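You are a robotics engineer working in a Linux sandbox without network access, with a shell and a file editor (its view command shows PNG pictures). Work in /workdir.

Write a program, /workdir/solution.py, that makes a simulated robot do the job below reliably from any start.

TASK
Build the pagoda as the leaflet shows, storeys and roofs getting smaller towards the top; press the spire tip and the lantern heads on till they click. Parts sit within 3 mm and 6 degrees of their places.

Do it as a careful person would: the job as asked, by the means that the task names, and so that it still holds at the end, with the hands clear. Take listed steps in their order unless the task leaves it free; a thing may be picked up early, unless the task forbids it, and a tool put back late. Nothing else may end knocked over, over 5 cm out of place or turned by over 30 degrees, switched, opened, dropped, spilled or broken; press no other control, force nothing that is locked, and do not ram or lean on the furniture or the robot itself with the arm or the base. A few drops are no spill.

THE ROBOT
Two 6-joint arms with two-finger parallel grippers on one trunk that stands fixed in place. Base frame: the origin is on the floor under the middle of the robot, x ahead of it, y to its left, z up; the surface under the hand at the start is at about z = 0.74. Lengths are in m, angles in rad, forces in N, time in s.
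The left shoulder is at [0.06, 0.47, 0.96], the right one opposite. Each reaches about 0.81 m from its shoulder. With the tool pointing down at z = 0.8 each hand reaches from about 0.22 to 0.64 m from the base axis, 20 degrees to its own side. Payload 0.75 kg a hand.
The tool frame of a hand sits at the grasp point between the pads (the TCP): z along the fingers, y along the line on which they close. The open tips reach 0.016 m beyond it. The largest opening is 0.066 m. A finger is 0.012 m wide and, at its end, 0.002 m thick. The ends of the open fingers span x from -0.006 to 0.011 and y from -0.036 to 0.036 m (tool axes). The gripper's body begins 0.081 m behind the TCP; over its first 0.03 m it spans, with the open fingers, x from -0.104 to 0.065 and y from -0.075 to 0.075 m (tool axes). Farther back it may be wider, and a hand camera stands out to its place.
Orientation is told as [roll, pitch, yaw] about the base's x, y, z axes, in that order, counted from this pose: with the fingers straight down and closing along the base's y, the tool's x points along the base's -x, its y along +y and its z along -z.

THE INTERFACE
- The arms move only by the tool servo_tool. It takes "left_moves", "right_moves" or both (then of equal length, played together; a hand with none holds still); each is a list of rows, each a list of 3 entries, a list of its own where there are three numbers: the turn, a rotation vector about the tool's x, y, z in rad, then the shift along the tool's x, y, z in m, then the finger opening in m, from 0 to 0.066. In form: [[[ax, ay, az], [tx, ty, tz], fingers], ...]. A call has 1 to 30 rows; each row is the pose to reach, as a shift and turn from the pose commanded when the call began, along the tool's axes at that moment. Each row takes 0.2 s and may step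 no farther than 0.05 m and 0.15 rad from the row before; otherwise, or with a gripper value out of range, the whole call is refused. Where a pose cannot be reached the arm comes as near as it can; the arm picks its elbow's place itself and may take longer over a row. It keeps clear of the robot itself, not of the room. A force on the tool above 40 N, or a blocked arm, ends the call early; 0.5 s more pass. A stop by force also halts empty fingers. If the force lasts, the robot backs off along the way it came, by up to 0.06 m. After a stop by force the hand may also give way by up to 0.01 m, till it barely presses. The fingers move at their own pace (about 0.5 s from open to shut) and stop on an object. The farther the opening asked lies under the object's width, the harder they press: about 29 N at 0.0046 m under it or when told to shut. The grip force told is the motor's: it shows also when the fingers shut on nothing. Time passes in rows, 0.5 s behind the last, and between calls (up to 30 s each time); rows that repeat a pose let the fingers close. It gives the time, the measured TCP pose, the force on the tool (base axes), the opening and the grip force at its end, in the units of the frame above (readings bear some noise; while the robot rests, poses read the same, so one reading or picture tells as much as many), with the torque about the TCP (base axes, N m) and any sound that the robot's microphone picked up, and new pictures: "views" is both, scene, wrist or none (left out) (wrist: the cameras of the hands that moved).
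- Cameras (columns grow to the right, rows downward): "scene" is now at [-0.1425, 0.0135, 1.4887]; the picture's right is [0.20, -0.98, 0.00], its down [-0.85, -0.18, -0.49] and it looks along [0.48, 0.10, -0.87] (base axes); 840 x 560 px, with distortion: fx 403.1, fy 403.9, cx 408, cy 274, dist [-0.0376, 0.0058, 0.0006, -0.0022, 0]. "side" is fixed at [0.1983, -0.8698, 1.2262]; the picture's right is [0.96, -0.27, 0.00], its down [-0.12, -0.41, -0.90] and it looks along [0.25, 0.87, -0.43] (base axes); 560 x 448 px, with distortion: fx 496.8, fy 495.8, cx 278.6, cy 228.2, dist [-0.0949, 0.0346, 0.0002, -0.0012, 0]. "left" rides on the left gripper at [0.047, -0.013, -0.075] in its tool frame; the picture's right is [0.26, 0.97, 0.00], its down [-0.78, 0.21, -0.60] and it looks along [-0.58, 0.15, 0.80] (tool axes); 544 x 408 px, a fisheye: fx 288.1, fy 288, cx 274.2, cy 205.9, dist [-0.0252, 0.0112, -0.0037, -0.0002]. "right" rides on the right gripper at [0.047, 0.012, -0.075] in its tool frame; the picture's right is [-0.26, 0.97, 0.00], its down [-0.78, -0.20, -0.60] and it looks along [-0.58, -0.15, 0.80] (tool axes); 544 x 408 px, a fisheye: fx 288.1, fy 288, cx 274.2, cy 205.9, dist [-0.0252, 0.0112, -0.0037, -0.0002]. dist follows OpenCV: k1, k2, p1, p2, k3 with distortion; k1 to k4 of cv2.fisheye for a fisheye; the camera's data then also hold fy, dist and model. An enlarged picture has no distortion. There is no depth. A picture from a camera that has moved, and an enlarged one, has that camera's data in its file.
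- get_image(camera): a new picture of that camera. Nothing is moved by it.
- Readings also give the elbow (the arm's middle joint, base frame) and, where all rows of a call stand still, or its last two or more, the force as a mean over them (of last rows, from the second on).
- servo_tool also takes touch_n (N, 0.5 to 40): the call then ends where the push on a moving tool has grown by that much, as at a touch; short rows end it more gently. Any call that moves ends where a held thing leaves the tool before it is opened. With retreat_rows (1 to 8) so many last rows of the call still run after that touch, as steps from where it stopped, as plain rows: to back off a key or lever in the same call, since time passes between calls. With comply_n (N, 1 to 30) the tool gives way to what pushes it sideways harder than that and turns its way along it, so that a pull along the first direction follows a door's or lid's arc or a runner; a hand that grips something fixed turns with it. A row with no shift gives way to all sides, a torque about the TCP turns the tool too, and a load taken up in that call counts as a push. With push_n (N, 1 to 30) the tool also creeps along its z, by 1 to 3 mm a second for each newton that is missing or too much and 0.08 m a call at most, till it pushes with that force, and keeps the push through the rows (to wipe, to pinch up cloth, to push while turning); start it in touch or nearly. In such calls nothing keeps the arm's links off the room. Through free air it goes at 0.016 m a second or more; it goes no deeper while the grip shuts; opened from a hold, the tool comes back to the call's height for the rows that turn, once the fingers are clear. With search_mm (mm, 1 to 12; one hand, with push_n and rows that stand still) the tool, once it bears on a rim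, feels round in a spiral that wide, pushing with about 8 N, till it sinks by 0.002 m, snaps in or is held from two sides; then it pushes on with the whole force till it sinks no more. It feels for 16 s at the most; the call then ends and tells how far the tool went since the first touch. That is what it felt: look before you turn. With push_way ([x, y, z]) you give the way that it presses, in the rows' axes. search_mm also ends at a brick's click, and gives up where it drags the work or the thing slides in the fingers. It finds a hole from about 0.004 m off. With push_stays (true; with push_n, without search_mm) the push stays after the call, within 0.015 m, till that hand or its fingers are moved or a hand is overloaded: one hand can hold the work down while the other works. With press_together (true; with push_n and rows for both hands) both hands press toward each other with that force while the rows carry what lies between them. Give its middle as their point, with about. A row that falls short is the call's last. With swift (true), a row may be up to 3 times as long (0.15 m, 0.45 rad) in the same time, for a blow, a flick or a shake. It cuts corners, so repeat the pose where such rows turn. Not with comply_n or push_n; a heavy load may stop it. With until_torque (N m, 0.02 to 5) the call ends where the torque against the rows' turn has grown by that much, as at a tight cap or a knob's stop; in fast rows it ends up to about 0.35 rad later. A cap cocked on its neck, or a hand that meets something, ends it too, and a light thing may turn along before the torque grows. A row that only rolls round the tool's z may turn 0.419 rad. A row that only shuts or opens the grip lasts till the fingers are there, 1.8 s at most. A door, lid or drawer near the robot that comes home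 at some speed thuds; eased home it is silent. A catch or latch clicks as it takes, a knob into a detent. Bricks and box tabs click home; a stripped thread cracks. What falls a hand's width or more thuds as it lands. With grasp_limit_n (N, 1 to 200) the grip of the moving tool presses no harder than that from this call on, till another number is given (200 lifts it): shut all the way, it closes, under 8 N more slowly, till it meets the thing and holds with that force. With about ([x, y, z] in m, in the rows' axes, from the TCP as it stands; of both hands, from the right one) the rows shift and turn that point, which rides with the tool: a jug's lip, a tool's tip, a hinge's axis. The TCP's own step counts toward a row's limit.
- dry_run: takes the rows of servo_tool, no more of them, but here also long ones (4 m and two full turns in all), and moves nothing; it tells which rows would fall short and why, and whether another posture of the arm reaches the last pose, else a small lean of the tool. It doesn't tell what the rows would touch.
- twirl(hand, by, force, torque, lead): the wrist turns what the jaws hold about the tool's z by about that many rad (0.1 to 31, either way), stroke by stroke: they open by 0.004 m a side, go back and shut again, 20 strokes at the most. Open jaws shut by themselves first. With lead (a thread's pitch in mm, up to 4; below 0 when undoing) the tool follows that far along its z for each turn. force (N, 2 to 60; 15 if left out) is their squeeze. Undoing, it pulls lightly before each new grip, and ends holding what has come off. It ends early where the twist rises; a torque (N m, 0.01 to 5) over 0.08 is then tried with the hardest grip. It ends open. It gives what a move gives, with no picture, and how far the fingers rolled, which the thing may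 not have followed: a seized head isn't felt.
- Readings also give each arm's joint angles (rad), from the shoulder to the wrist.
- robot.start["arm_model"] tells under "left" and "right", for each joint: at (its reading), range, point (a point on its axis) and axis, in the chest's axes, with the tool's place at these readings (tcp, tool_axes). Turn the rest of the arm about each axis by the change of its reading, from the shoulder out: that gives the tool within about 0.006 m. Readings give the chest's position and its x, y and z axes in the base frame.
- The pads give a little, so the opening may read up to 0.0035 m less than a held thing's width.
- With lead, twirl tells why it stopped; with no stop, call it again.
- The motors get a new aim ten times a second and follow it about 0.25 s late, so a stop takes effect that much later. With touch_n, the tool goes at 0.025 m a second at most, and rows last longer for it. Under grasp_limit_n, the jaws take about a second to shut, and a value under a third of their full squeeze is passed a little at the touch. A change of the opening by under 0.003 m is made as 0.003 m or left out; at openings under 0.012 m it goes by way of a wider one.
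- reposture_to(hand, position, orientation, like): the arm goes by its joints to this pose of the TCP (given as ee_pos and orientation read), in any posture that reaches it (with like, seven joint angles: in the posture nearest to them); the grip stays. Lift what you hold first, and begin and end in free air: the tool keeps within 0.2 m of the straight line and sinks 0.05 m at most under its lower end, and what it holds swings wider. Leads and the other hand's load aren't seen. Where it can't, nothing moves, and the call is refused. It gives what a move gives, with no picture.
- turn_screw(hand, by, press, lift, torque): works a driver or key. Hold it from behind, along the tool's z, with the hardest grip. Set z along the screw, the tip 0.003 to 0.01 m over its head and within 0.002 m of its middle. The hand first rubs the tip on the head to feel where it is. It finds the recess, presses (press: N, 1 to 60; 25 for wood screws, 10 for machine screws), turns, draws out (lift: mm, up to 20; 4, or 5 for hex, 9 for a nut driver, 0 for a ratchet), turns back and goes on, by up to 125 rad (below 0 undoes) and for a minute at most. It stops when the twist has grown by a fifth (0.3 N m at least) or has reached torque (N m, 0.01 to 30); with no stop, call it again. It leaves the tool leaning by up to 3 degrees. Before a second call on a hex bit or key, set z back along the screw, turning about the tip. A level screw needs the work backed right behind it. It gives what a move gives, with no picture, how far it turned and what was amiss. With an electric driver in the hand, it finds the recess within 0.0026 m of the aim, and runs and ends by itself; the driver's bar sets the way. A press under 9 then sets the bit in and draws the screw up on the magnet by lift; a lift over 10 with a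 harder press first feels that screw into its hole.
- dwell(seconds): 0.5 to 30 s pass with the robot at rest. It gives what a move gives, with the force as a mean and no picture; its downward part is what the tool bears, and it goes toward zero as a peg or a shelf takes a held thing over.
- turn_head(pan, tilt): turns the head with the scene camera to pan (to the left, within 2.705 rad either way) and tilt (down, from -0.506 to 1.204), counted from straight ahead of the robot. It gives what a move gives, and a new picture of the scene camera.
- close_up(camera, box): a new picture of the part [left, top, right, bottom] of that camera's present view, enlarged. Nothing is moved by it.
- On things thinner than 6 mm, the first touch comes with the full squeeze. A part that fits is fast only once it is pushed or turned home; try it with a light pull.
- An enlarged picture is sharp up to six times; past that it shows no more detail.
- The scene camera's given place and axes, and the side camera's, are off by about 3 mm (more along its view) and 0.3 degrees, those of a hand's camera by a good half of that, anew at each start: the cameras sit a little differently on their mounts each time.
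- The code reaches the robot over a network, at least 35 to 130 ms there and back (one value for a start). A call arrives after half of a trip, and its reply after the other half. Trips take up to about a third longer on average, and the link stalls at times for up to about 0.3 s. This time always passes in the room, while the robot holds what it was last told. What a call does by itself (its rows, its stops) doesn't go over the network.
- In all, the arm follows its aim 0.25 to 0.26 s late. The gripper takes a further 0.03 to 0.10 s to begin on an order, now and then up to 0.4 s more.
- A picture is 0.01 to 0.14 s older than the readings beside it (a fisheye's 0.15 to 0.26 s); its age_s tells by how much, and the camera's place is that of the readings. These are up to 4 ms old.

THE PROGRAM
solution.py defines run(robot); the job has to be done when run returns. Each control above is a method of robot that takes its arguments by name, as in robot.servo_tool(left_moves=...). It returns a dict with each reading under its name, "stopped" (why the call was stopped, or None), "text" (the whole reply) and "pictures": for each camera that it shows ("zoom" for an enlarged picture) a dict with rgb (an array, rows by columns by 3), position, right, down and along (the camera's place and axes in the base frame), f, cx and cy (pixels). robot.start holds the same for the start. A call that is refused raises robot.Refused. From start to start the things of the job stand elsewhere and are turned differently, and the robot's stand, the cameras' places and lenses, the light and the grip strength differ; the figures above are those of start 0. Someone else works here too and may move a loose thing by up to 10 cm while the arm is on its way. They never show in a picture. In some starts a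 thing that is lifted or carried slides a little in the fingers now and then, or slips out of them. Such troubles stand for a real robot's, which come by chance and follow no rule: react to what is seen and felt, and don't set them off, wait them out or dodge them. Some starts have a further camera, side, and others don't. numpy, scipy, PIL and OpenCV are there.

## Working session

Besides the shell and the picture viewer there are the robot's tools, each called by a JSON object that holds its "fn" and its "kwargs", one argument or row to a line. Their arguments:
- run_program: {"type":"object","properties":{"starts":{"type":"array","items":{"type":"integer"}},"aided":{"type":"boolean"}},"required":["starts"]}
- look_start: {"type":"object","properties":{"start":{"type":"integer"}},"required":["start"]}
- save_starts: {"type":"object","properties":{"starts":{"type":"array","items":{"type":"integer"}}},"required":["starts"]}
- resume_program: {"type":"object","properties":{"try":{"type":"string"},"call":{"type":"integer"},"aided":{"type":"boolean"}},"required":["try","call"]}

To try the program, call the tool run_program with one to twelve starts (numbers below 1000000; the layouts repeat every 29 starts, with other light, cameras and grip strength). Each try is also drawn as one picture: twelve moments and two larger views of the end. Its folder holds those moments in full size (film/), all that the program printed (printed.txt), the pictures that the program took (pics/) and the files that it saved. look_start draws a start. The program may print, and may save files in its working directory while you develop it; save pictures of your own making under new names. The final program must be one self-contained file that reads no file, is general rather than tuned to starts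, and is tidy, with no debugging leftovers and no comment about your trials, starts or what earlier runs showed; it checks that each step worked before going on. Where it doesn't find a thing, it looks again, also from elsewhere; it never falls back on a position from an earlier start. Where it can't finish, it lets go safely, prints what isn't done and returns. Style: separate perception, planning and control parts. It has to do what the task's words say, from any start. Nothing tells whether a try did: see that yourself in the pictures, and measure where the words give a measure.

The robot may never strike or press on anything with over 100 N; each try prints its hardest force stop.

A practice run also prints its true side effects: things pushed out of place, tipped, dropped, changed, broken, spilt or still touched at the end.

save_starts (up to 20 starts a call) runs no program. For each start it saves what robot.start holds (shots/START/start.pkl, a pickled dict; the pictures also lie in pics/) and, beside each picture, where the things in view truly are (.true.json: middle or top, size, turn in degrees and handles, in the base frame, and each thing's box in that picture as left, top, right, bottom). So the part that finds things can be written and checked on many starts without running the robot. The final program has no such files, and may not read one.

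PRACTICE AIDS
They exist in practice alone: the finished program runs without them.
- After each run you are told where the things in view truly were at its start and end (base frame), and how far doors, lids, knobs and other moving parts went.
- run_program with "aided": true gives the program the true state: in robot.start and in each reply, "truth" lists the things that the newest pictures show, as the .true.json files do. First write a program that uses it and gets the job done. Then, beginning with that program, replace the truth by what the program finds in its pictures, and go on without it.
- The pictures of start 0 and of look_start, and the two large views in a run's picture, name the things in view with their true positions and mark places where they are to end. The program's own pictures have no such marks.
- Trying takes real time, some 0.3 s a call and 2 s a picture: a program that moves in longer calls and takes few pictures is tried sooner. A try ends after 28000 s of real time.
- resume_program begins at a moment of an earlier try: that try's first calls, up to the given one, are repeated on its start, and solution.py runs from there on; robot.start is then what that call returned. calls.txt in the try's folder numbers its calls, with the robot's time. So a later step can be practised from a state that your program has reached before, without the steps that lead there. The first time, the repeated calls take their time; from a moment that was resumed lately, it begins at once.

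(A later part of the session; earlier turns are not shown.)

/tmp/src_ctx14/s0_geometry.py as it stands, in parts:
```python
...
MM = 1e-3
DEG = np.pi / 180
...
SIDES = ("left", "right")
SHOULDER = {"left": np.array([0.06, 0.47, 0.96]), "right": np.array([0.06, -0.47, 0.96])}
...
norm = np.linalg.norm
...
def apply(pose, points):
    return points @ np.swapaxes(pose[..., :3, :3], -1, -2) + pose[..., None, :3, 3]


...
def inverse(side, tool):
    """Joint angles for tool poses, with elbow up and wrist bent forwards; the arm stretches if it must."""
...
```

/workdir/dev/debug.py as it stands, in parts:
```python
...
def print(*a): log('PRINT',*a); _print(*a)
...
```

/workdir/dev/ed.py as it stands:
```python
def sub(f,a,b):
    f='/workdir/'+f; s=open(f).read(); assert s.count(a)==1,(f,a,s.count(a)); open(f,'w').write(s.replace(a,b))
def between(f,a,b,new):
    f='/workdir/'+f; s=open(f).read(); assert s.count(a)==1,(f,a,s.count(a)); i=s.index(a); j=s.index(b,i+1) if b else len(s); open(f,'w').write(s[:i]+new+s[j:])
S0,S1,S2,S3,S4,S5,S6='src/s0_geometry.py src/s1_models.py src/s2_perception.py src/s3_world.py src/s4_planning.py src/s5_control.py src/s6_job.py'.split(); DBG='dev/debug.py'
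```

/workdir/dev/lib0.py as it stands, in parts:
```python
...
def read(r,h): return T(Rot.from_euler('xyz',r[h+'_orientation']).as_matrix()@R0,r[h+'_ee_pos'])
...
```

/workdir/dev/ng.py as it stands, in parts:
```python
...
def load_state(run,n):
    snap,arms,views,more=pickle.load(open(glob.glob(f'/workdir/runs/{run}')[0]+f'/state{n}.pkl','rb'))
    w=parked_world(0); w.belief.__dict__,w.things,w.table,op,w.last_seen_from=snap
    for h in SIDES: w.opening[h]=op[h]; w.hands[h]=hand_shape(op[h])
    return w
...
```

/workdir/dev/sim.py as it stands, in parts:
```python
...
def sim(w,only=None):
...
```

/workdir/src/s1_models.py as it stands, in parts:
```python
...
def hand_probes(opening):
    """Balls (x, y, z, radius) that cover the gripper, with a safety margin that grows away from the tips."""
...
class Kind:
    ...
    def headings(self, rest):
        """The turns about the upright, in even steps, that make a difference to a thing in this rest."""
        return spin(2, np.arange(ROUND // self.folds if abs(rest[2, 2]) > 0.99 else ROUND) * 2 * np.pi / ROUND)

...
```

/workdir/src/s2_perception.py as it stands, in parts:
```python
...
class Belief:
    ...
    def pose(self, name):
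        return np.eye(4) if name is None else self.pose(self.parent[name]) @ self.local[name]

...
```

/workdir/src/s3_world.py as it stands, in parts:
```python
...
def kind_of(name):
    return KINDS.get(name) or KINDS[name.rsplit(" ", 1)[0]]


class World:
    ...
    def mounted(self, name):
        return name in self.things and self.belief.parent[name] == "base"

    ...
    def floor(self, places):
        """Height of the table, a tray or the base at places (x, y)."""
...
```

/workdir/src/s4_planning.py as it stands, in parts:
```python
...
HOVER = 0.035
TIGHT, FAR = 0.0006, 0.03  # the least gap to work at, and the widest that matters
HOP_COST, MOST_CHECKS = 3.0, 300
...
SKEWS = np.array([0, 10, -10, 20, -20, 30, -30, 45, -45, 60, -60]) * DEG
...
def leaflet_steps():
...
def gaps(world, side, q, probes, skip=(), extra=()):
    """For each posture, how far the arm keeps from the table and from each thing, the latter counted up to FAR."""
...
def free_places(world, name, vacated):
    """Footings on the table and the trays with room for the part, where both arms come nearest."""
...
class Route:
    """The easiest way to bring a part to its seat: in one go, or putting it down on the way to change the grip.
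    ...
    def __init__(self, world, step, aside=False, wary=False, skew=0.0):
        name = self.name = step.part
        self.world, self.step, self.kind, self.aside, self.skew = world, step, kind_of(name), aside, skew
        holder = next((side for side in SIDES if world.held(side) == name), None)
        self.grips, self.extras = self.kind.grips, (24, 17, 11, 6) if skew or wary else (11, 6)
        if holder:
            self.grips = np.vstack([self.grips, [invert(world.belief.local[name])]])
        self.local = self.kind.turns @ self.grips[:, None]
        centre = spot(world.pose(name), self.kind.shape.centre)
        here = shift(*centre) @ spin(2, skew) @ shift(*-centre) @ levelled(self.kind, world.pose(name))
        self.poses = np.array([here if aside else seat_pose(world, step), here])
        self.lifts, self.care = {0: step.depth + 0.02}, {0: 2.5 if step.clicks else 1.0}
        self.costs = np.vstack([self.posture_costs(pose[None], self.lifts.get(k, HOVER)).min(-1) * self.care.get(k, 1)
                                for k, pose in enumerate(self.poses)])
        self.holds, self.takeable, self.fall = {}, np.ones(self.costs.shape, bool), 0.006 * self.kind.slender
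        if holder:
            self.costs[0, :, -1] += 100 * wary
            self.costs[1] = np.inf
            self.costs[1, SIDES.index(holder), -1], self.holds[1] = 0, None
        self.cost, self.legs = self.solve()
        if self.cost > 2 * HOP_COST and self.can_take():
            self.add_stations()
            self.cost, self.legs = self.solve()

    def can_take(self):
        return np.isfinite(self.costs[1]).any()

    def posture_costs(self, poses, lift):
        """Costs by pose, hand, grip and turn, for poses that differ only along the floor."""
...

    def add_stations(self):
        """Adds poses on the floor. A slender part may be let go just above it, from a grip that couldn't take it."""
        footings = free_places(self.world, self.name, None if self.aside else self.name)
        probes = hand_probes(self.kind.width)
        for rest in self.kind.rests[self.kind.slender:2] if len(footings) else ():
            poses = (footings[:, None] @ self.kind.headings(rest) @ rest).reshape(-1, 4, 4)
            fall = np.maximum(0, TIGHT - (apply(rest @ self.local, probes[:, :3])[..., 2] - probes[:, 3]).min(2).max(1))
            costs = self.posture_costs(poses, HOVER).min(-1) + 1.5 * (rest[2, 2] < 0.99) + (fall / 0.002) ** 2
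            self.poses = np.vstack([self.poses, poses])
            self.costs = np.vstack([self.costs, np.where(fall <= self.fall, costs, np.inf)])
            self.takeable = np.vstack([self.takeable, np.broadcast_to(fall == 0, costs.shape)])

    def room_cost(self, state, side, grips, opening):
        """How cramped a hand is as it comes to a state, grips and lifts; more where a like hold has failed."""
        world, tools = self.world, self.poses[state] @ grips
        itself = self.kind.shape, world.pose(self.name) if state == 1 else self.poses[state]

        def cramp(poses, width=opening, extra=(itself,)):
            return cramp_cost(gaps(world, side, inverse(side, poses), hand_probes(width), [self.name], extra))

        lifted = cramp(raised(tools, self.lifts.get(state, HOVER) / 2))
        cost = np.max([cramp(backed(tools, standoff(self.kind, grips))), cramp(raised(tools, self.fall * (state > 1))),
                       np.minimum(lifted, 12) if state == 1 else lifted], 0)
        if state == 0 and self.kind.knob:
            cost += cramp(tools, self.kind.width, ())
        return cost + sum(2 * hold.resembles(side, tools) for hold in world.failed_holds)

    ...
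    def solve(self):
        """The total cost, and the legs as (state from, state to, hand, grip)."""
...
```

```bash
cd /workdir && sed -n 150,322p src/s1_models.py
```

```text
    eave = np.c_[along * width / 2, np.full(11, -width / 2), 12 + 4.2 * abs(along) ** 3]
    for edge in apply(spin(2, np.arange(4) * np.pi / 2), eave):
        for a, b in zip(edge, edge[1:]):
            shape.line(a, b, 2)
    shape.solid(rectangle(width - 1, width - 1, 8), rectangle(width - 1, width - 1, 11.5), rectangle(23, 23, 21.5))
    shape.solid(rectangle(23.7, 23.7, 0), rectangle(23.7, 23.7, 8))
    if top:
        shape.lathe((12, 22), (12, 38)).circle(4.3, 38)
        return shape
    return shape.peg(22)


def tray_shape(length, width, holders=()):
    shape = Shape().solid(rectangle(length, width, 0), rectangle(length, width, 6))
    for inset, z in ((0, 0), (0, 9.6), (7, 9.6), (7, 6)):
        shape.loop(rectangle(length - inset, width - inset, z))
    for sign in (-1, 1):
        shape.solid(*[rectangle(length, 3.5, z, y=sign * (width - 3.5) / 2) for z in (6, 9.6)])
        shape.solid(*[rectangle(3.5, width, z, x=sign * (length - 3.5) / 2) for z in (6, 9.6)])
    for x, y, radius, bore, top in holders:
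        shape.lathe((radius, 6), (radius, top), x=x, y=y).circle(bore, top, x, y)
    return shape


def leaflet_shape():
    shape = Shape()
    face = np.array([[x, y, z] for x, z, side in ((-74, 3, 1), (74, 260, -1)) for y in (-210 * side, 210 * side)])
    shape.loop(face)
    return shape.solid(face, face * [1, 1, 0])


def finger_point(sign, opening, x, z, outward=0.0):
    return [x, sign * (opening / MM / 2 - 0.16 + 0.096 * (16 - z) + outward), z]


def hand_shape(opening):
    """The gripper in the tool's axes. Only the fingers have edges: they calibrate the hand camera."""
    shape = Shape()
    for sign in (-1, 1):
        toe, heel, back, front, toe_out, heel_out, back_out, front_out, eye, eye_back, eye_front = (
            finger_point(sign, opening, *where) for where in (
                (9.1, 15.5), (-0.8, 15.5), (-24, -50), (20, -40), (9.1, 15.5, 1.6), (-0.8, 15.5, 1.6),
                (-24, -50, 22), (20, -40, 20.7), (2.55, -3.6), (-15.8, -55), (13.1, -42)))
        for a, b in ((toe, heel), (heel, back), (toe, front), (toe_out, front_out), (eye, eye_back),
                     (eye, eye_front)):
            shape.line(a, b)
        shape.solid(toe, heel, back, front, toe_out, heel_out, back_out, front_out)
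        shape.solid(*[finger_point(sign, opening, x, z, outward) for outward in (0, 22) for x, z in (
            (20, -41), (29, -50), (30, -58), (22, -82), (-18, -82), (-26, -55))])
    shape.solid(rectangle(60, 150, -82), rectangle(70, 150, -115))
    shape.solid(rectangle(50, 46, -83, x=-80), rectangle(90, 46, -150, x=-60))
    return shape.solid(rectangle(60, 50, -115), rectangle(60, 50, -220))


def hand_probes(opening):
    """Balls (x, y, z, radius) that cover the gripper, with a safety margin that grows away from the tips."""
    balls = []
    for sign, z in itertools.product((-1, 1), (15.5, 11, 6, 0, -8, -18, -30, -42, -55, -70)):
        rise = 15.5 - max(z, -50)
        for x in np.linspace(-0.8 - 0.355 * rise, 9.1 + 0.2 * rise + 7 * (z < -45), 3):
            balls += [finger_point(sign, opening, x, z, outward) + [0.05 * rise]
                      for outward in (0, min(1.6 + 0.35 * rise, 22))]
    balls += [[x, y, -98, 22] for x in (-17, 17) for y in (-60, -30, 0, 30, 60)]
    balls += [[53, y, -83, 19] for y in (-10, 10)] + [[-80, 0, -108, 36], [-55, 0, -128, 32]]
    balls += [[0, 0, z, 42] for z in (-135, -170, -205)]
    return np.array(balls) * MM


def grips(heights, depth, quarter=0, leans=range(-165, 181, 15)):
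    """Tool poses on a part: all leans about the closing line, camera to either side, at several heights."""
    return np.array([spin(2, quarter * np.pi / 2) @ shift(z=height * MM) @ spin(1, lean * DEG) @ TOOL_DOWN
                     @ shift(-3.6 * MM, 0, (depth - 15.5) * MM)
                     for height in heights for lean in leans])


def shallow_grips(heights, beyond):
    """Grips for a thin part that lies: at any slant, the fingertips' corners reach only so far beyond its axis."""
    return np.vstack([grips(heights, (beyond - 5 * abs(np.sin(slant * DEG))) / np.cos(slant * DEG),
                            leans=(slant - 90, slant + 90)) for slant in range(-60, 61, 15)])


def resting(shape, *attitudes):
    """Poses in which the shape lies on the plane z = 0, with its centre over the origin."""
    return [shift(*-spot(pose, shape.centre)[:2], -apply(pose, shape.corners)[:, 2].min()) @ pose
            for pose in attitudes]


@dataclass(eq=False)
class Kind:
    """A type of thing. Its first `usual` rests are those it is normally found in; it is pressed on at `knob`.

    It may be off level by about `wobble` degrees on the floor, and by `play` degrees in its seat.
    A `reversible` thing has the same shape at both ends; a `slender` one doesn't stand free.
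    A fit with less support than `faintest` isn't believed, and none is tried at a tilt beyond `steepest`.
    """
    shape: Shape
    colours: tuple
    folds: int = 1
    width: float = 0.0
    grips: np.ndarray = None
    attitudes: tuple = (np.eye(4),)
    usual: int = 1
    wobble: float = 0.2
    play: float = 0.4
    knob: float = 0.0
    reversible: bool = False
    slender: bool = False
    faintest: float = 0.4
    steepest: float = 180.0
    rests: list = field(init=False)
    turns: np.ndarray = field(init=False)

    def __post_init__(self):
        self.rests = resting(self.shape, *self.attitudes)
        self.turns = spin(2, np.arange(self.folds) * 2 * np.pi / self.folds)

    def headings(self, rest):
        """The turns about the upright, in even steps, that make a difference to a thing in this rest."""
        return spin(2, np.arange(ROUND // self.folds if abs(rest[2, 2]) > 0.99 else ROUND) * 2 * np.pi / ROUND)

    def tumbles(self, steepest):
        """Attitudes in even steps, up to a tilt, that make a difference to this thing."""
        return np.array([spin(2, way) @ spin(1, tilt) @ spin(2, turn - way)
                         for tilt in np.arange(0, min(steepest, 90 if self.reversible else 180) + 1, 18) * DEG
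                         for way in np.linspace(0, 2 * np.pi, int(1.5 + 19 * np.sin(tilt)), endpoint=False)
                         for turn in np.arange(0, 359 / self.folds, 22.5) * DEG])

    def about_middle(self, slide, turn):
        """Covariance of a thing that may be shifted, and turned about its middle, in any direction."""
        carry = adjoint(shift(*self.shape.centre))
        return carry @ spread(slide, slide, slide, turn, turn, turn) @ carry.T

    def looseness(self, rest, slide):
        """Covariance of a thing at rest whose place along the floor is known to so many millimetres."""
        carry = adjoint(invert(rest))
        return carry @ spread(slide, slide, 0.2 + 0.7 * self.wobble, self.wobble, self.wobble, 5) @ carry.T


ROUND = 24
HOLDERS = ((-115, -35, 12, 6.8, 15), (-115, 20, 12, 6.8, 15), (30, -90, 10, 4.9, 20))
UPRIGHT, LYING, UPSIDE_DOWN = spin(1, np.array([0, 90, 180]) * DEG)
KINDS = {
    "base": Kind(base_shape(), ("grass", "stone"), wobble=0.05),
    "leaflet": Kind(leaflet_shape(), ("paper",)),
    "roof tray": Kind(tray_shape(340, 270), ("tray",), 2),
    "parts tray": Kind(tray_shape(320, 260, HOLDERS), ("tray",)),
    "stairs": Kind(stairs_shape(), ("stone",), 1, 0.032,
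                   np.vstack([grips((19, 21), 3.5, 1), grips((19, 21), 3.5, 3)]),
                   tuple(spin(0, np.array([0, -90, 90, 157.4]) * DEG))),
    "post": Kind(Shape().lathe((6, 0), (6, 30)).lathe((3.5, 30), (3.5, 37.5), (2.5, 39), rims=(0, 2)),
                 ("stone",), ROUND, 0.012, np.vstack([grips((24,), 5), grips((23,), 2.5)]), (UPRIGHT, LYING),
                 play=2.2, faintest=0.28),
    "head": Kind(Shape().lathe((10.5, 0), (10.5, 11.5), rims=(0,)).circle(10.6, 4.6).circle(10.6, 8.6)
                 .circle(3.5, 0).circle(3.6, 0).lathe((12.45, 11.45), (12.45, 13), (3, 19), (2, 23)), ("stone", "gold"),
                 ROUND, 0.025, grips((8, 10, 12), 5), (UPRIGHT, spin(1, 80 * DEG), spin(1, 136 * DEG)), knob=19),
    "spire": Kind(Shape().lathe((2.8, 0), (4, 2), (4, 60), (2.8, 62), rims=(0, 3)), ("gold",), ROUND,
                  0.008, np.vstack([grips((28, 50), 6), shallow_grips((14, 36, 50), 2.6)]), (UPRIGHT, LYING),
                  wobble=1.5, play=1.4, reversible=True, slender=True),
    "ring": Kind(Shape().lathe((11.5, 0), (11.5, 12)).circle(4.45, 0).circle(4.45, 12).circle(11.7, 4.5)
                 .circle(11.7, 7.5), ("gold",), ROUND, 0.023, grips((6.3, 8, 9.5), 3.5), (UPRIGHT, LYING),
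                 play=1.0, reversible=True),
    "tip": Kind(Shape(Shape().circle(4, 19).circle(1, 24)).lathe((9, 0), (9, 13), (4, 19), (1, 24), rims=(0, 1))
                .circle(4, 0), ("gold",), ROUND, 0.018, grips((8, 10), 4), (LYING, UPRIGHT, spin(1, 126 * DEG)), 3,
                wobble=0.8, knob=19.5, faintest=0.36),
}
for level in range(5):
    KINDS[f"storey {level + 1}"] = Kind(storey_shape(56 - 5 * level), ("red",), 4, (56 - 5 * level) * MM,
                                        grips((13,), 6), (UPRIGHT, LYING, UPSIDE_DOWN), reversible=True)
    KINDS[f"roof {level + 1}"] = Kind(roof_shape(112 - 10 * level, level == 4), ("slate",), 4, 0.0237,
                                      grips((31.5,), 6) if level == 4 else grips((27.5, 29, 30.5), 3.5), wobble=2.5,
                                      steepest=54)
```

```bash
cd /workdir && sed -n 95,150p src/s1_models.py
```

```text
        hidden = np.zeros(len(points), bool)
        for planes in self.solids:
            near = planes[:, :3] @ eye + planes[:, 3] - grow
            far = points @ planes[:, :3].T + planes[:, 3] - grow
            crossing = near / (near - far + 1e-12)
            enter = np.where(near > 0, np.where(far > 0, 2, crossing), 0).max(1)
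            leave = np.where((near <= 0) & (far > 0), crossing, 1).min(1)
            hidden |= enter < leave
        return hidden

    def distance(self, points):
        """A lower bound on the distance of points from this shape; below zero inside it."""
        return np.min([(points @ planes[:, :3].T + planes[:, 3]).max(-1) for planes in self.solids], 0)


def base_shape():
    shape = Shape().block(rectangle(166, 176, 4), rectangle(166, 176, 14))
    shape.solid(rectangle(170, 180, 0), rectangle(170, 180, 4)).loop(rectangle(170, 180, 4))
    shape.block(rectangle(84, 84, 14, 25), rectangle(84, 84, 30, 25)).peg(30, 25)
    shape.loop(rectangle(32.8, 24.8, 14, -30.5))
    for x in (-62, 62):
        shape.circle(6.4, 14, x, -68)
    return shape


def stairs_shape():
    shape = Shape()
    shape.loop(rectangle(32, 24, 0))
    for sign in (-1, 1):
        top = np.array([[16, -12, 21], [16, 12, 31], [12, 12, 31], [12, -12, 21]]) * [sign, 1, 1]
        shape.solid(top, top * [1, 1, 0]).loop(top)
        for corner in top[:2]:
            shape.line(corner, corner * [1, 1, 0])
    for step in range(4):
        y, z = 6 * step - 12, 14 + 4 * step
        shape.line([-12, y, z], [12, y, z])
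        shape.line([-12, y + 6, z], [12, y + 6, z])
        shape.solid(*[rectangle(24, 12 - y, height, (12 + y) / 2) for height in (0, z)])
    return shape


def storey_shape(width):
    shape = Shape().block(rectangle(width, width, 0), rectangle(width, width, 24))
    for z in (0, 24):
        shape.loop(rectangle(24.7, 24.7, z))
    for quarter in spin(2, np.arange(4) * np.pi / 2):
        for a, b in ((0.19, 0.43), (-0.19, -0.43)):
            window = [[x * width, -width / 2, z] for x, z in ((a, 3.3), (b, 3.3), (b, 19.3), (a, 19.3))]
            for corner, following in zip(window, np.roll(window, -1, 0)):
                shape.line(spot(quarter, corner), spot(quarter, following), 3)
    return shape


def roof_shape(width, top):
    shape, along = Shape(), np.linspace(-1, 1, 11)
    eave = np.c_[along * width / 2, np.full(11, -width / 2), 12 + 4.2 * abs(along) ** 3]
```

```bash
cd /workdir && (python dev/sim.py 031_start0:12 031_start1:12 035_start60:13 031_start3:13 031_start4:13 035_start63:13 030_start6:13 030_start7:13 031_start8:13 030_start9:13 030_start10:13 030_start11:13 031_start12:13 036_start100:12 > /tmp/sa.txt 2>&1 &) ; time python dev/sim.py 035_start72:13 031_start15:13 035_start74:13 034_start46:13 034_start47:13 034_start48:13 035_start78:13 036_start108:13 035_start80:13 036_start110:13 036_start111:13 036_start113:13 038_start172:13 035_start86:13; sleep 20; cat /tmp/sa.txt
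```

```text
14 post 1 R0-0 L0-0 c8 16s k5; head 2 R0-0 L0-0 c9 30s k5; storey 4 R45s-45 L0-0 c16 6s k30; spire R59-30 L30-60 c19 48s k32; ring 1 R0-0 L15-15 c9 31s k10; ring 3 R0-0 L15-15 c9 30s k9; tip R1-0 L45-45 c21 32s k117
15 storey 1 R45-45 L0-0 c18 3s k20; spire L31-30 c6 3s k2; ring 1 R15-15 L0-0 c9 25s k7; tip L45-45 c14 4s k2
16 post 1 R15-15 L0-0 c9 10s k6; storey 4 R30-30 L30-30 c13 2s k17; spire R60-60 c11 5s k2; ring 1 R0-0 L30-30 c12 26s k13; ring 2 R0-0 L30-30 c12 30s k13; ring 3 R0-0 L30-30 c12 33s k13; tip R30-60 c19 3s k2
17 head 2 L30-30 c8 9s k2; storey 5 R45-45 L0-0 c17 5s k35; spire L30-30 c6 3s k2; tip L45-45 c14 5s k2
18 storey 4 R30-30 L15-15 c14 3s k14; spire R45-45 c9 6s k2; ring 1 R0-0 L15-15 c9 33s k9; tip R30-60 c15 3s k2
Still running in the background as job /tmp/bash_jobs.1000/9056d7dabf4e (pid 9570).
```

```bash
cd /workdir; cat /tmp/bash_jobs.1000/9056d7dabf4e/stdout; cat /tmp/sa.txt; top -bn1 | head -12
```

```text
14 post 1 R0-0 L0-0 c8 16s k5; head 2 R0-0 L0-0 c9 30s k5; storey 4 R45s-45 L0-0 c16 6s k30; spire R59-30 L30-60 c19 48s k32; ring 1 R0-0 L15-15 c9 31s k10; ring 3 R0-0 L15-15 c9 30s k9; tip R1-0 L45-45 c21 32s k117
15 storey 1 R45-45 L0-0 c18 3s k20; spire L31-30 c6 3s k2; ring 1 R15-15 L0-0 c9 25s k7; tip L45-45 c14 4s k2
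16 post 1 R15-15 L0-0 c9 10s k6; storey 4 R30-30 L30-30 c13 2s k17; spire R60-60 c11 5s k2; ring 1 R0-0 L30-30 c12 26s k13; ring 2 R0-0 L30-30 c12 30s k13; ring 3 R0-0 L30-30 c12 33s k13; tip R30-60 c19 3s k2
17 head 2 L30-30 c8 9s k2; storey 5 R45-45 L0-0 c17 5s k35; spire L30-30 c6 3s k2; tip L45-45 c14 5s k2
18 storey 4 R30-30 L15-15 c14 3s k14; spire R45-45 c9 6s k2; ring 1 R0-0 L15-15 c9 33s k9; tip R30-60 c15 3s k2
19 post 1 R15-15 L0-0 c8 11s k4; storey 1 R30-30 L0-0 c12 4s k28; storey 4 R30-30 L15-15 c13 4s k30; spire R45-45 c10 6s k2; ring 1 R0-0 L15-15 c10 32s k10; ring 3 R0-0 L15-15 c10 32s k10; tip R30-60 c16 3s k2
20 post 1 R0-0 L15-15 c9 18s k7; head 2 R0-0 L0-0 c9 43s k10; storey 1 R45-45 c13 1s k2; spire R45-45 c7 5s k2; ring 1 R45-45 c10 11s k5; ring 2 R45-45 c10 11s k6; tip R15-0 L45-45 c28 78s k301
21 post 1 R0-0 L15-15 c9 10s k5; post 2 R15-15 L0-0 c9 14s k7; head 2 R0-0 L0-0 c10 33s k10; storey 4 R45-45 c13 1s k2; spire R45-45 c9 7s k2; ring 3 R0-0 L15-15 c9 31s k11; tip R15-75 c19 5s k10
22 post 1 R0-0 L0-0 c8 12s k5; head 2 R30-30 c9 16s k5; storey 4 L45-45 c12 1s k2; spire R60-60 c13 7s k2; ring 3 R0-0 L15-15 c9 41s k14; tip R0-0 L45-45 c20 32s k116
0 head 1 L30-30 c9 9s k2; head 2 R0-0 L15-15 c11 29s k6; spire R30-30 c6 4s k2; tip R45-45 c15 4s k2
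1 post 2 R0-0 L0-0 c8 17s k7; head 2 R0-0 L0-0 c9 36s k8; spire R45-45 c7 5s k2; ring 2 L30-30 c9 21s k11; tip R31-60 c15 4s k2
2 head 2 R15-15 c6 8s k2; storey 1 R45-45 c12 1s k2; storey 5 R45s-45 c14 1s k2; spire R45-45 c9 7s k2; ring 1 R0-0 L15-15 c9 30s k7; tip R0-0 L45-45 c21 30s k86
3 head 2 R0-0 L15-15 c10 43s k11; storey 4 R30-30 L15-15 c13 2s k8; storey 5 R45s-45 L15-15 c17 4s k18; spire R60-60 c10 7s k2; ring 1 R0-0 L0-0 c9 45s k10; ring 3 R0-0 L0-0 c9 40s k10; tip R30-60 c15 4s k2
4 head 1 R15-15 c7 8s k2; spire R60-60 c10 6s k2; ring 1 R15-15 L0-0 c10 39s k10; ring 2 R0-0 L0-0 c9 37s k12; tip R24-15 L45-45 c25 35s k124
5 head 2 R15-15 c7 8s k2; storey 5 R45s-45 L15-15 c17 5s k23; spire R60-60 c10 5s k2; ring 1 R15-15 L15-15 c10 48s k12; ring 2 R0-0 L15-15 c10 49s k12; tip R15-75 c19 5s k7
6 post 1 R15-15 L0-0 c8 15s k5; head 2 R15-15 c7 8s k2; storey 1 R30-30 L15-15 c13 2s k8; spire R60-60 c10 6s k2; ring 1 R0-0 L15-15 c10 33s k10; ring 2 R0-0 L15-15 c9 33s k10; tip R30-60 c17 3s k2
7 post 1 R0-0 L0-0 c8 17s k7; head 2 R30-30 c8 11s k3; storey 4 R45-45 L0-0 c16 3s k19; spire R60-60 c11 7s k2; ring 2 L30-30 c8 10s k5; tip R15-75 c19 5s k8
8 post 2 R15-15 L0-0 c9 19s k8; storey 1 R30-30 L0-0 c13 3s k16; spire L30-30 c6 3s k2; tip L30-60 c17 4s k2
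9 head 2 R0-0 L0-0 c10 26s k6; storey 5 R30-30 L15-15 c13 5s k37; spire R45-45 c8 6s k2; ring 2 L30-30 c9 14s k8; ring 3 R45-45 c9 15s k8; tip R15-75 c20 4s k6
top - 05:16:10 up  8:00,  0 users,  load average: 3.34, 3.25, 2.65
Tasks: 84 total, 3 running, 81 sleep, 0 d-sleep, 0 stopped, 0 zombie
%Cpu(s):100.0 us,  0.0 sy,  0.0 ni,  0.0 id,  0.0 wa,  0.0 hi,  0.0 si,  0.0 st 
MiB Mem :   3984.7 total,   2354.9 free,    709.6 used,   1177.6 buff/cache     
MiB Swap:      0.0 total,      0.0 free,      0.0 used.   3275.2 avail Mem 

  PID USER      PR  NI    VIRT    RES    SHR S  %CPU  %MEM     TIME+ COMMAND
 9574 agent     20   0  501872 149472  47764 R 125.8   3.7  19:52.70 python3.13
 9573 agent     20   0  550776 198084  47748 R  67.8   4.9  20:19.00 python3.13
 3855 root      20   0   21580  16056   5556 S   9.7   0.4   3:22.65 python3.13
  456 root      20   0       0      0      0 I   4.8   0.0   2:20.68 kdamond.0
    1 root      10 -10   66460  14068   9976 S   0.0   0.3   3:07.24 process_a+
```

```bash
cd /workdir && kill -- -$(cat /tmp/bash_jobs.1000/9056d7dabf4e/pid); sleep 1; pgrep -af sim.py; cat > /tmp/e.py <<'EOF'
exec(open('/workdir/dev/ed.py').read())
sub(S4,'''        if self.cost > 2 * HOP_COST and self.can_take():
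            self.add_stations()
            self.cost, self.legs = self.solve()
''','''        for rest in sorted(self.kind.rests[self.kind.slender:2], key=lambda each: -each[2, 2]):
            if self.cost > (2 if rest[2, 2] > 0.99 else 4) * HOP_COST and self.can_take():
                self.add_stations(rest)
                self.cost, self.legs = self.solve()
''')
between(S4,'    def add_stations(self):','    def room_cost(','''    def add_stations(self, rest):
        """Adds poses on the floor. A slender part may be let go just above it, from a grip that couldn't take it."""
        footings = free_places(self.world, self.name, None if self.aside else self.name)
        if len(footings):
            poses, probes = (footings[:, None] @ self.kind.headings(rest) @ rest).reshape(-1, 4, 4), hand_probes(self.kind.width)
            fall = np.maximum(0, TIGHT - (apply(rest @ self.local, probes[:, :3])[..., 2] - probes[:, 3]).min(2).max(1))
            costs = self.posture_costs(poses, HOVER).min(-1) + 1.5 * (rest[2, 2] < 0.99) + (fall / 0.002) ** 2
            self.poses = np.vstack([self.poses, poses])
            self.costs = np.vstack([self.costs, np.where(fall <= self.fall, costs, np.inf)])
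            self.takeable = np.vstack([self.takeable, np.broadcast_to(fall == 0, costs.shape)])

''')
sub(S4,'''            poses, probes = (footings[:, None] @ self.kind.headings(rest) @ rest).reshape(-1, 4, 4), hand_probes(self.kind.width)
''','''            poses = (footings[:, None] @ self.kind.headings(rest) @ rest).reshape(-1, 4, 4)
            probes = hand_probes(self.kind.width)
''')
EOF
python /tmp/e.py; cat dev/ed.py; grep -n -A16 'def add_stations' src/s4_planning.py
cat > /tmp/f.py <<'EOF'
__name__='x'
exec(open('/workdir/dev/sim.py').read())
for run,n,part in (('038_start155',40,'stairs'),('038_start164',1284,'spire'),('038_start172',1125,'spire'),('038_start145',110,'post 2'),('038_start145',133,'post 2'),('038_start168',888,'storey 5')):
    w=load_state(run,n); w.things.add(part); w.seated={s for s in w.things if w.mounted(s)}
    P=w.pose(part); print(run,part,P[:3,3],'up',P[2,:3],w.belief.parent[part],[round(norm(P[:2,3]-SHOULDER[h][:2]),3) for h in SIDES]); print('   ',sim(w,part),flush=True)
EOF
export OMP_NUM_THREADS=1 OPENBLAS_NUM_THREADS=1; timeout 560 python /tmp/f.py
```

```text
def sub(f,a,b):
    f='/workdir/'+f; s=open(f).read(); assert s.count(a)==1,(f,a,s.count(a)); open(f,'w').write(s.replace(a,b))
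def between(f,a,b,new):
    f='/workdir/'+f; s=open(f).read(); assert s.count(a)==1,(f,a,s.count(a)); i=s.index(a); j=s.index(b,i+1) if b else len(s); open(f,'w').write(s[:i]+new+s[j:])
S0,S1,S2,S3,S4,S5,S6='src/s0_geometry.py src/s1_models.py src/s2_perception.py src/s3_world.py src/s4_planning.py src/s5_control.py src/s6_job.py'.split(); DBG='dev/debug.py'
291:    def add_stations(self, rest):
292-        """Adds poses on the floor. A slender part may be let go just above it, from a grip that couldn't take it."""
293-        footings = free_places(self.world, self.name, None if self.aside else self.name)
294-        if len(footings):
295-            poses = (footings[:, None] @ self.kind.headings(rest) @ rest).reshape(-1, 4, 4)
296-            probes = hand_probes(self.kind.width)
297-            fall = np.maximum(0, TIGHT - (apply(rest @ self.local, probes[:, :3])[..., 2] - probes[:, 3]).min(2).max(1))
298-            costs = self.posture_costs(poses, HOVER).min(-1) + 1.5 * (rest[2, 2] < 0.99) + (fall / 0.002) ** 2
299-            self.poses = np.vstack([self.poses, poses])
300-            self.costs = np.vstack([self.costs, np.where(fall <= self.fall, costs, np.inf)])
301-            self.takeable = np.vstack([self.takeable, np.broadcast_to(fall == 0, costs.shape)])
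302-
303-    def room_cost(self, state, side, grips, opening):
304-        """How cramped a hand is as it comes to a state, grips and lifts; more where a like hold has failed."""
305-        world, tools = self.world, self.poses[state] @ grips
306-        itself = self.kind.shape, world.pose(self.name) if state == 1 else self.poses[state]
307-
038_start155 stairs [0.257 0.001 0.758] up [0.02  0.999 0.047] None [np.float64(0.509), np.float64(0.511)]
    ['stairs NONE!!! c0 4s k2']
038_start164 spire [0.626 0.06  0.744] up [-1. -0. -0.] None [np.float64(0.699), np.float64(0.775)]
    ['spire NONE!!! c0 18s k3']
038_start172 spire [ 0.659 -0.231  0.744] up [-1.    -0.     0.006] None [np.float64(0.922), np.float64(0.645)]
    ['spire R30-60 c13 2s k2']
038_start145 post 2 [ 0.408 -0.123  0.752] up [-1. -0. -0.] None [np.float64(0.687), np.float64(0.492)]
    ['post 2 R0-0 L30-60 c22 15s k52']
038_start145 post 2 [ 0.333 -0.15   0.752] up [-1. -0.  0.] None [np.float64(0.678), np.float64(0.42)]
    ['post 2 R0-0 L30-60 c21 15s k58']
038_start168 storey 5 [ 0.365 -0.104  0.77 ] up [-0.  0. -1.] None [np.float64(0.65), np.float64(0.476)]
    ['storey 5 R45-45 R30-60 c21 8s k91']
```

```bash
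cd /workdir && cat > /tmp/f.py <<'EOF'
__name__='x'
exec(open('/workdir/dev/sim.py').read())
for run,n,part in (('038_start155',40,'stairs'),('038_start164',1284,'spire')):
    w=load_state(run,n); w.things.add(part); w.seated={s for s in w.things if w.mounted(s)}
    step=[s for s in leaflet_steps() if s.part==part][0]; name=part
    P=w.pose(part); print(run,part,P, 'base',w.pose('base')[:3,3]); print([r[2,:3] for r in kind_of(part).rests])
    for n in sorted(w.things):
        d=norm(w.pose(n)[:2,3]-P[:2,3])
        if d<.15: print('  near',n,d.round(3),w.pose(n)[:3,3])
    for sk in SKEWS[[0,5,6,7,8,9,10]]:
        r=Route(w,step,skew=sk); pc=r.posture_costs(r.poses[1][None],HOVER)[0]
        print(round(sk/DEG),r.can_take(),r.cost,len(r.poses),'posture',pc.min((1,2)),'final',r.costs[1].min(1),'seat',r.costs[0].min(1))
        names=['table']+[n for n in w.things if n!=name]+['self','body']
        for hand,side in enumerate(SIDES):
            idx=np.argsort(pc[hand].ravel())[:3]
            for i in idx:
                c=pc[hand].ravel()[i]
                if not np.isfinite(c): break
                T=r.poses[1]@r.local.reshape(-1,4,4)[i]
                g=gaps(w,side,inverse(side,T[None]),hand_probes(min(r.kind.width+6*MM,.066)),[name],[(r.kind.shape,P)])[0]
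                print('      ',side,round(float(c),1),'lean',np.degrees(np.arccos(-T[2,2])).round(),inverse(side,T).round(2),{n:round(x*1e3,1) for n,x in zip(names,g) if x<.004})
EOF
export OMP_NUM_THREADS=1 OPENBLAS_NUM_THREADS=1; timeout 560 python /tmp/f.py
```

```text
038_start155 stairs [[ 0.061  0.046 -0.997  0.257]
 [-0.998  0.022 -0.06   0.001]
 [ 0.02   0.999  0.047  0.758]
 [ 0.     0.     0.     1.   ]] base [0.368 0.178 0.74 ]
[array([0., 0., 1.]), array([ 0., -1.,  0.]), array([0., 1., 0.]), array([ 0.   ,  0.384, -0.923])]
  near ring 1 0.099 [ 0.354 -0.023  0.746]
  near ring 3 0.128 [ 0.308 -0.117  0.746]
  near stairs 0.0 [0.257 0.001 0.758]
0 True inf 1922 posture [0.258 0.259] final [0.852 0.872] seat [0.658   inf]
       left 0.3 lean 3.0 [-1.18  0.77  1.38 -0.06  0.99 -1.21] {'self': np.float64(2.9), 'body': np.float64(-5.1)}
       left 0.3 lean 3.0 [-1.18  0.77  1.38 -0.06  0.99 -1.21] {'self': np.float64(2.9), 'body': np.float64(-5.1)}
       left 0.3 lean 3.0 [-1.2   0.76  1.4  -0.06  0.98  1.92] {'self': np.float64(2.9)}
       right 0.3 lean 3.0 [1.19 0.79 1.33 0.04 1.06 1.11] {'self': np.float64(2.9), 'body': np.float64(-5.1)}
       right 0.3 lean 3.0 [1.19 0.8  1.32 0.04 1.06 1.11] {'self': np.float64(2.9), 'body': np.float64(-5.1)}
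       right 0.3 lean 3.0 [ 1.2   0.78  1.35  0.04  1.05 -2.02] {'self': np.float64(2.9)}
30 True inf 1922 posture [0.272 0.259] final [0.947 1.291] seat [0.549   inf]
       left 0.3 lean 3.0 [-1.18  0.75  1.41 -0.05  0.95 -1.74] {'self': np.float64(-1.6), 'body': np.float64(-5.1)}
       left 0.3 lean 3.0 [-1.19  0.75  1.41 -0.05  0.95 -1.74] {'self': np.float64(-1.3), 'body': np.float64(-5.1)}
       left 0.3 lean 3.0 [-1.2   0.76  1.4  -0.05  0.95  1.39] {'self': np.float64(-1.4), 'body': np.float64(4.0)}
       right 0.3 lean 3.0 [1.2  0.8  1.32 0.01 1.07 0.61] {'self': np.float64(-1.3), 'body': np.float64(-5.1)}
       right 0.3 lean 3.0 [1.2  0.8  1.31 0.01 1.08 0.61] {'self': np.float64(-1.6), 'body': np.float64(-5.1)}
       right 0.5 lean 12.0 [ 1.26  0.69  1.56 -0.22  0.75  0.83] {'self': np.float64(-0.7), 'body': np.float64(-20.1)}
-30 True inf 1922 posture [0.256 0.264] final [1.062 0.791] seat [0.549   inf]
       left 0.3 lean 3.0 [-1.18  0.78  1.36 -0.05  1.03 -0.69] {'self': np.float64(-1.1), 'body': np.float64(-4.7)}
       left 0.3 lean 3.0 [-1.18  0.79  1.35 -0.05  1.03 -0.69] {'self': np.float64(-1.6), 'body': np.float64(-4.8)}
       left 0.5 lean 12.0 [-1.26  0.68  1.57  0.21  0.74 -0.94] {'self': np.float64(-0.8), 'body': np.float64(-20.1)}
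       right 0.3 lean 3.0 [1.18 0.78 1.35 0.06 1.02 1.61] {'self': np.float64(-1.6), 'body': np.float64(-4.8)}
       right 0.3 lean 3.0 [1.18 0.78 1.35 0.06 1.02 1.62] {'self': np.float64(-1.1), 'body': np.float64(-4.7)}
       right 0.3 lean 3.0 [ 1.2   0.78  1.35  0.06  1.02 -1.51] {'self': np.float64(-1.4)}
45 True inf 1922 posture [0.285 0.258] final [1.297 2.009] seat [0.549   inf]
       left 0.3 lean 3.0 [-1.2   0.76  1.4  -0.04  0.94  1.12] {'self': np.float64(-0.5), 'body': np.float64(-1.4)}
       left 0.3 lean 3.0 [-1.2   0.76  1.4  -0.04  0.95  1.12] {'self': np.float64(-1.5), 'body': np.float64(-2.7)}
       left 0.3 lean 3.0 [-1.19  0.75  1.42 -0.04  0.93 -2.01] {'self': np.float64(-0.8), 'body': np.float64(-2.0)}
       right 0.3 lean 3.0 [ 1.2   0.8   1.32 -0.    1.07  0.36] {'self': np.float64(-1.8), 'body': np.float64(-3.3)}
       right 0.3 lean 3.0 [ 1.2   0.81  1.31 -0.    1.08  0.36] {'self': np.float64(-0.8), 'body': np.float64(-2.0)}
       right 0.5 lean 12.0 [ 1.24  0.67  1.6  -0.16  0.69  0.51] {'self': np.float64(-0.5), 'body': np.float64(-17.5)}
-45 True inf 1922 posture [0.256 0.283] final [1.254 0.913] seat [0.549   inf]
       left 0.3 lean 3.0 [-1.19  0.79  1.34 -0.04  1.05 -0.44] {'self': np.float64(-1.7), 'body': np.float64(-4.1)}
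       left 0.3 lean 3.0 [-1.19  0.79  1.33 -0.04  1.05 -0.44] {'self': np.float64(-0.9), 'body': np.float64(-2.6)}
       left 0.6 lean 12.0 [-1.24  0.66  1.6   0.14  0.68 -0.62] {'self': np.float64(-0.4), 'body': np.float64(-19.7)}
       right 0.3 lean 3.0 [ 1.19  0.78  1.36  0.06  1.01 -1.26] {'self': np.float64(-0.4), 'body': np.float64(2.8)}
       right 0.3 lean 3.0 [1.18 0.77 1.37 0.06 1.   1.87] {'self': np.float64(-0.9), 'body': np.float64(-2.6)}
       right 0.3 lean 3.0 [ 1.2   0.78  1.35  0.06  1.01 -1.25] {'self': np.float64(-1.5), 'body': np.float64(1.3)}
60 True inf 1922 posture [0.287 0.258] final [1.806 2.497] seat [0.549   inf]
       left 0.3 lean 3.0 [-1.2   0.76  1.4  -0.03  0.94  0.85] {'self': np.float64(-0.9), 'body': np.float64(-2.9)}
       left 0.3 lean 3.0 [-1.21  0.76  1.4  -0.03  0.94  0.84] {'self': np.float64(-1.8), 'body': np.float64(-3.8)}
       left 0.4 lean 12.0 [-1.28  0.89  1.16  0.17  1.24  0.69] {'self': np.float64(-1.7), 'body': np.float64(-19.7)}
       right 0.3 lean 3.0 [ 1.21  0.8   1.32 -0.02  1.07  0.11] {'self': np.float64(-1.8), 'body': np.float64(-2.8)}
       right 0.3 lean 3.0 [ 1.21  0.8   1.31 -0.02  1.08  0.11] {'self': np.float64(-1.1), 'body': np.float64(-2.0)}
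       right 0.6 lean 12.0 [ 1.22  0.66  1.62 -0.07  0.66  0.16] {'self': np.float64(-1.5), 'body': np.float64(-11.1)}
-60 True inf 1922 posture [0.257 0.284] final [1.691 1.081] seat [0.549   inf]
       left 0.3 lean 3.0 [-1.19  0.79  1.33 -0.03  1.06 -0.19] {'self': np.float64(-1.7), 'body': np.float64(0.1)}
       left 0.3 lean 3.0 [-1.19  0.8   1.32 -0.03  1.07 -0.19] {'self': np.float64(-1.1), 'body': np.float64(1.2)}
       left 0.6 lean 12.0 [-1.21  0.66  1.62  0.05  0.65 -0.26] {'self': np.float64(-1.3), 'body': np.float64(-10.4)}
       right 0.3 lean 3.0 [ 1.19  0.78  1.36  0.06  0.99 -1.  ] {'self': np.float64(-0.8), 'body': np.float64(0.1)}
       right 0.3 lean 3.0 [ 1.2   0.78  1.36  0.06  1.   -0.99] {'self': np.float64(-1.7), 'body': np.float64(-1.0)}
       right 0.4 lean 3.0 [1.18 0.77 1.39 0.06 0.98 2.13] {'self': np.float64(-1.1), 'body': np.float64(1.2)}
038_start164 spire [[-0.     0.768  0.64   0.626]
 [ 0.     0.64  -0.768  0.06 ]
 [-1.    -0.    -0.     0.744]
 [ 0.     0.     0.     1.   ]] base [0.448 0.108 0.741]
[array([0., 0., 1.]), array([-1.,  0.,  0.])]
  near leaflet 0.135 [0.738 0.134 0.742]
  near spire 0.0 [0.626 0.06  0.744]
0 False inf 962 posture [4.18  inf] final [inf inf] seat [1.09  3.678]
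       left 4.2 lean 45.0 [-0.57  1.13  0.92 -0.6   0.39 -2.35] {'table': np.float64(-3.1), 'storey 2': np.float64(3.6), 'storey 1': np.float64(0.6), 'roof 3': np.float64(-17.6), 'storey 3': np.float64(2.2), 'roof 2': np.float64(-4.8), 'roof 4': np.float64(-15.5), 'roof 1': np.float64(-22.9), 'base': np.float64(-18.0), 'self': np.float64(3.1)}
       left 5.3 lean 45.0 [-0.57  1.14  0.88 -0.56  0.41  0.74] {'table': np.float64(0.7), 'storey 5': np.float64(3.4), 'roof 3': np.float64(-13.7), 'storey 3': np.float64(-1.4), 'roof 2': np.float64(-4.1), 'roof 5': np.float64(-0.5), 'storey 4': np.float64(1.4), 'roof 4': np.float64(-19.1), 'roof 1': np.float64(-4.5), 'self': np.float64(3.0)}
       left 6.6 lean 60.0 [-0.55  1.11  1.14 -1.99  0.31 -0.96] {'table': np.float64(-41.2), 'storey 2': np.float64(2.7), 'storey 1': np.float64(-4.9), 'roof 3': np.float64(-7.7), 'roof 2': np.float64(-22.6), 'roof 1': np.float64(-19.9), 'base': np.float64(-29.9), 'self': np.float64(1.9)}
30 False inf 962 posture [4.203   inf] final [inf inf] seat [0.995 3.56 ]
       left 4.2 lean 45.0 [-0.72  1.14  0.9   0.66  0.43  2.26] {'table': np.float64(-3.1), 'storey 5': np.float64(-31.8), 'storey 2': np.float64(-27.5), 'storey 1': np.float64(-37.7), 'roof 3': np.float64(-45.3), 'storey 3': np.float64(-33.0), 'roof 2': np.float64(-29.3), 'roof 5': np.float64(-25.7), 'storey 4': np.float64(-53.5), 'roof 4': np.float64(-40.6), 'roof 1': np.float64(-33.1), 'base': np.float64(-34.1), 'self': np.float64(-2.0)}
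       left 5.5 lean 45.0 [-0.72  1.15  0.86  0.62  0.46 -0.83] {'table': np.float64(0.7), 'storey 5': np.float64(-36.0), 'storey 2': np.float64(-6.3), 'roof 3': np.float64(-39.5), 'storey 3': np.float64(-28.1), 'roof 2': np.float64(-23.1), 'roof 5': np.float64(-29.9), 'storey 4': np.float64(-48.6), 'roof 4': np.float64(-40.2), 'roof 1': np.float64(-3.3), 'base': np.float64(-2.8), 'self': np.float64(-2.0)}
       left 6.3 lean 60.0 [-0.75  1.12  1.11  1.86  0.36  1.05] {'table': np.float64(-41.2), 'storey 5': np.float64(-3.2), 'storey 2': np.float64(-40.1), 'storey 1': np.float64(-27.3), 'roof 3': np.float64(-33.1), 'storey 3': np.float64(-45.3), 'roof 2': np.float64(-43.8), 'storey 4': np.float64(-11.2), 'roof 4': np.float64(-24.4), 'roof 1': np.float64(-28.7), 'base': np.float64(-36.5), 'self': np.float64(-0.6)}
-30 False inf 2 posture [inf inf] final [inf inf] seat [0.676 3.301]
45 False inf 962 posture [7.355   inf] final [inf inf] seat [0.995 3.56 ]
       left 7.4 lean 47.0 [-0.74  1.15  0.91  0.77  0.42  1.78] {'table': np.float64(-4.1), 'storey 5': np.float64(-26.8), 'storey 2': np.float64(-20.9), 'storey 1': np.float64(-23.1), 'roof 3': np.float64(-42.7), 'storey 3': np.float64(-38.0), 'roof 2': np.float64(-33.9), 'roof 5': np.float64(-20.7), 'storey 4': np.float64(-50.5), 'roof 4': np.float64(-40.7), 'roof 1': np.float64(-32.2), 'base': np.float64(-33.0), 'self': np.float64(0.2)}
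       left 8.7 lean 47.0 [-0.73  1.15  0.88  0.72  0.43 -1.31] {'table': np.float64(-1.4), 'storey 5': np.float64(-31.1), 'storey 2': np.float64(-10.3), 'roof 3': np.float64(-45.4), 'storey 3': np.float64(-33.0), 'roof 2': np.float64(-27.8), 'roof 5': np.float64(-25.0), 'storey 4': np.float64(-52.9), 'roof 4': np.float64(-40.2), 'roof 1': np.float64(-6.9), 'base': np.float64(-4.3), 'self': np.float64(0.3)}
       left 9.5 lean 61.0 [-0.79  1.17  1.02  1.66  0.48  0.88] {'table': np.float64(-40.9), 'storey 5': np.float64(3.2), 'storey 2': np.float64(-38.1), 'storey 1': np.float64(-22.1), 'roof 3': np.float64(-28.0), 'storey 3': np.float64(-38.4), 'roof 2': np.float64(-41.4), 'storey 4': np.float64(-7.6), 'roof 4': np.float64(-18.6), 'roof 1': np.float64(-30.8), 'base': np.float64(-30.0), 'self': np.float64(2.7)}
-45 False inf 2 posture [inf inf] final [inf inf] seat [0.676 3.301]
60 False inf 2 posture [inf inf] final [inf inf] seat [0.676 3.301]
-60 False inf 2 posture [inf inf] final [inf inf] seat [0.676 3.301]
```

```bash
cd /workdir && cat > /tmp/e.py <<'EOF'
exec(open('/workdir/dev/ed.py').read())
sub(S4,'''        for rest in sorted(self.kind.rests[self.kind.slender:2], key=lambda each: -each[2, 2]):
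            if self.cost > (2 if rest[2, 2] > 0.99 else 4) * HOP_COST and self.can_take():
''','''        rests = sorted(self.kind.rests, key=lambda each: -each[2, 2])
        for rest, hops in list(zip(rests, (2, 4, 30, 30)))[self.kind.slender:]:
            if self.cost > hops * HOP_COST and self.can_take():
''')
EOF
python /tmp/e.py
cat > /tmp/f.py <<'EOF'
__name__='x'
exec(open('/workdir/dev/sim.py').read())
for run,n,part in (('038_start155',40,'stairs'),):
    w=load_state(run,n); w.things.add(part); w.seated={s for s in w.things if w.mounted(s)}
    P=w.pose(part); print(run,part,P[:3,3],'up',P[2,:3],w.belief.parent[part],[round(norm(P[:2,3]-SHOULDER[h][:2]),3) for h in SIDES]); print('   ',sim(w,part),flush=True)
EOF
export OMP_NUM_THREADS=1 OPENBLAS_NUM_THREADS=1; (python dev/sim.py 030_start10:13 030_start11:13 031_start12:13 036_start100:12 > /tmp/sa.txt 2>&1 &); timeout 560 python /tmp/f.py; timeout 500 python dev/sim.py 036_start110:13 036_start111:13 036_start113:13 038_start172:13 035_start86:13; cat /tmp/sa.txt
```

```text
038_start155 stairs [0.257 0.001 0.758] up [0.02  0.999 0.047] None [np.float64(0.509), np.float64(0.511)]
    ['stairs R3-0 R45-45 L0-0 c20 42s k301']
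23 spire R30-30 c7 1s k2; tip R45-45 c14 2s k2
24 post 1 R0-0 L0-0 c8 8s k6; spire L46-45 c11 2s k2; ring 3 R0-0 L0-0 c9 18s k12; tip R1-0 L45-45 c20 40s k167
26 head 2 R0-0 L0-0 c9 13s k6; storey 5 R30-30 L0-0 c12 4s k24; spire R59-30 L30-60 c19 18s k27; ring 1 R0-0 L15-15 c9 13s k10; ring 3 R0-0 L15-15 c10 13s k12; tip R1-0 L45-45 c21 26s k120
27 storey 1 R45s-45 c14 1s k2; spire R45-45 c7 1s k2; ring 3 R15-15 L30-30 c11 18s k13; tip R30-60 c15 2s k2
28 head 2 R15-15 L0-0 c9 9s k8; storey 5 R30-30 L30-30 c14 3s k25; spire R45-45 c8 1s k2; tip R30-60 c16 2s k2
10 post 1 R0-0 L0-0 c8 9s k8; head 2 R30-30 c9 8s k7; storey 1 R30s-30 L0-0 c14 2s k8; spire L45-45 c10 1s k2; tip R15-75 c20 10s k50
11 head 2 R0-0 L0-0 c9 12s k7; spire R45-45 c7 1s k2; ring 1 R0-0 L15-15 c9 16s k9; ring 2 R0-0 L15-15 c9 16s k9; tip R30-60 c15 2s k2
12 spire L30-30 c6 2s k2; ring 3 R0-0 L0-0 c9 16s k17; tip R0-0 L45-45 c21 35s k158
13 spire R30-30 c7 1s k2; tip R0-0 R45-45 c21 61s k269
```

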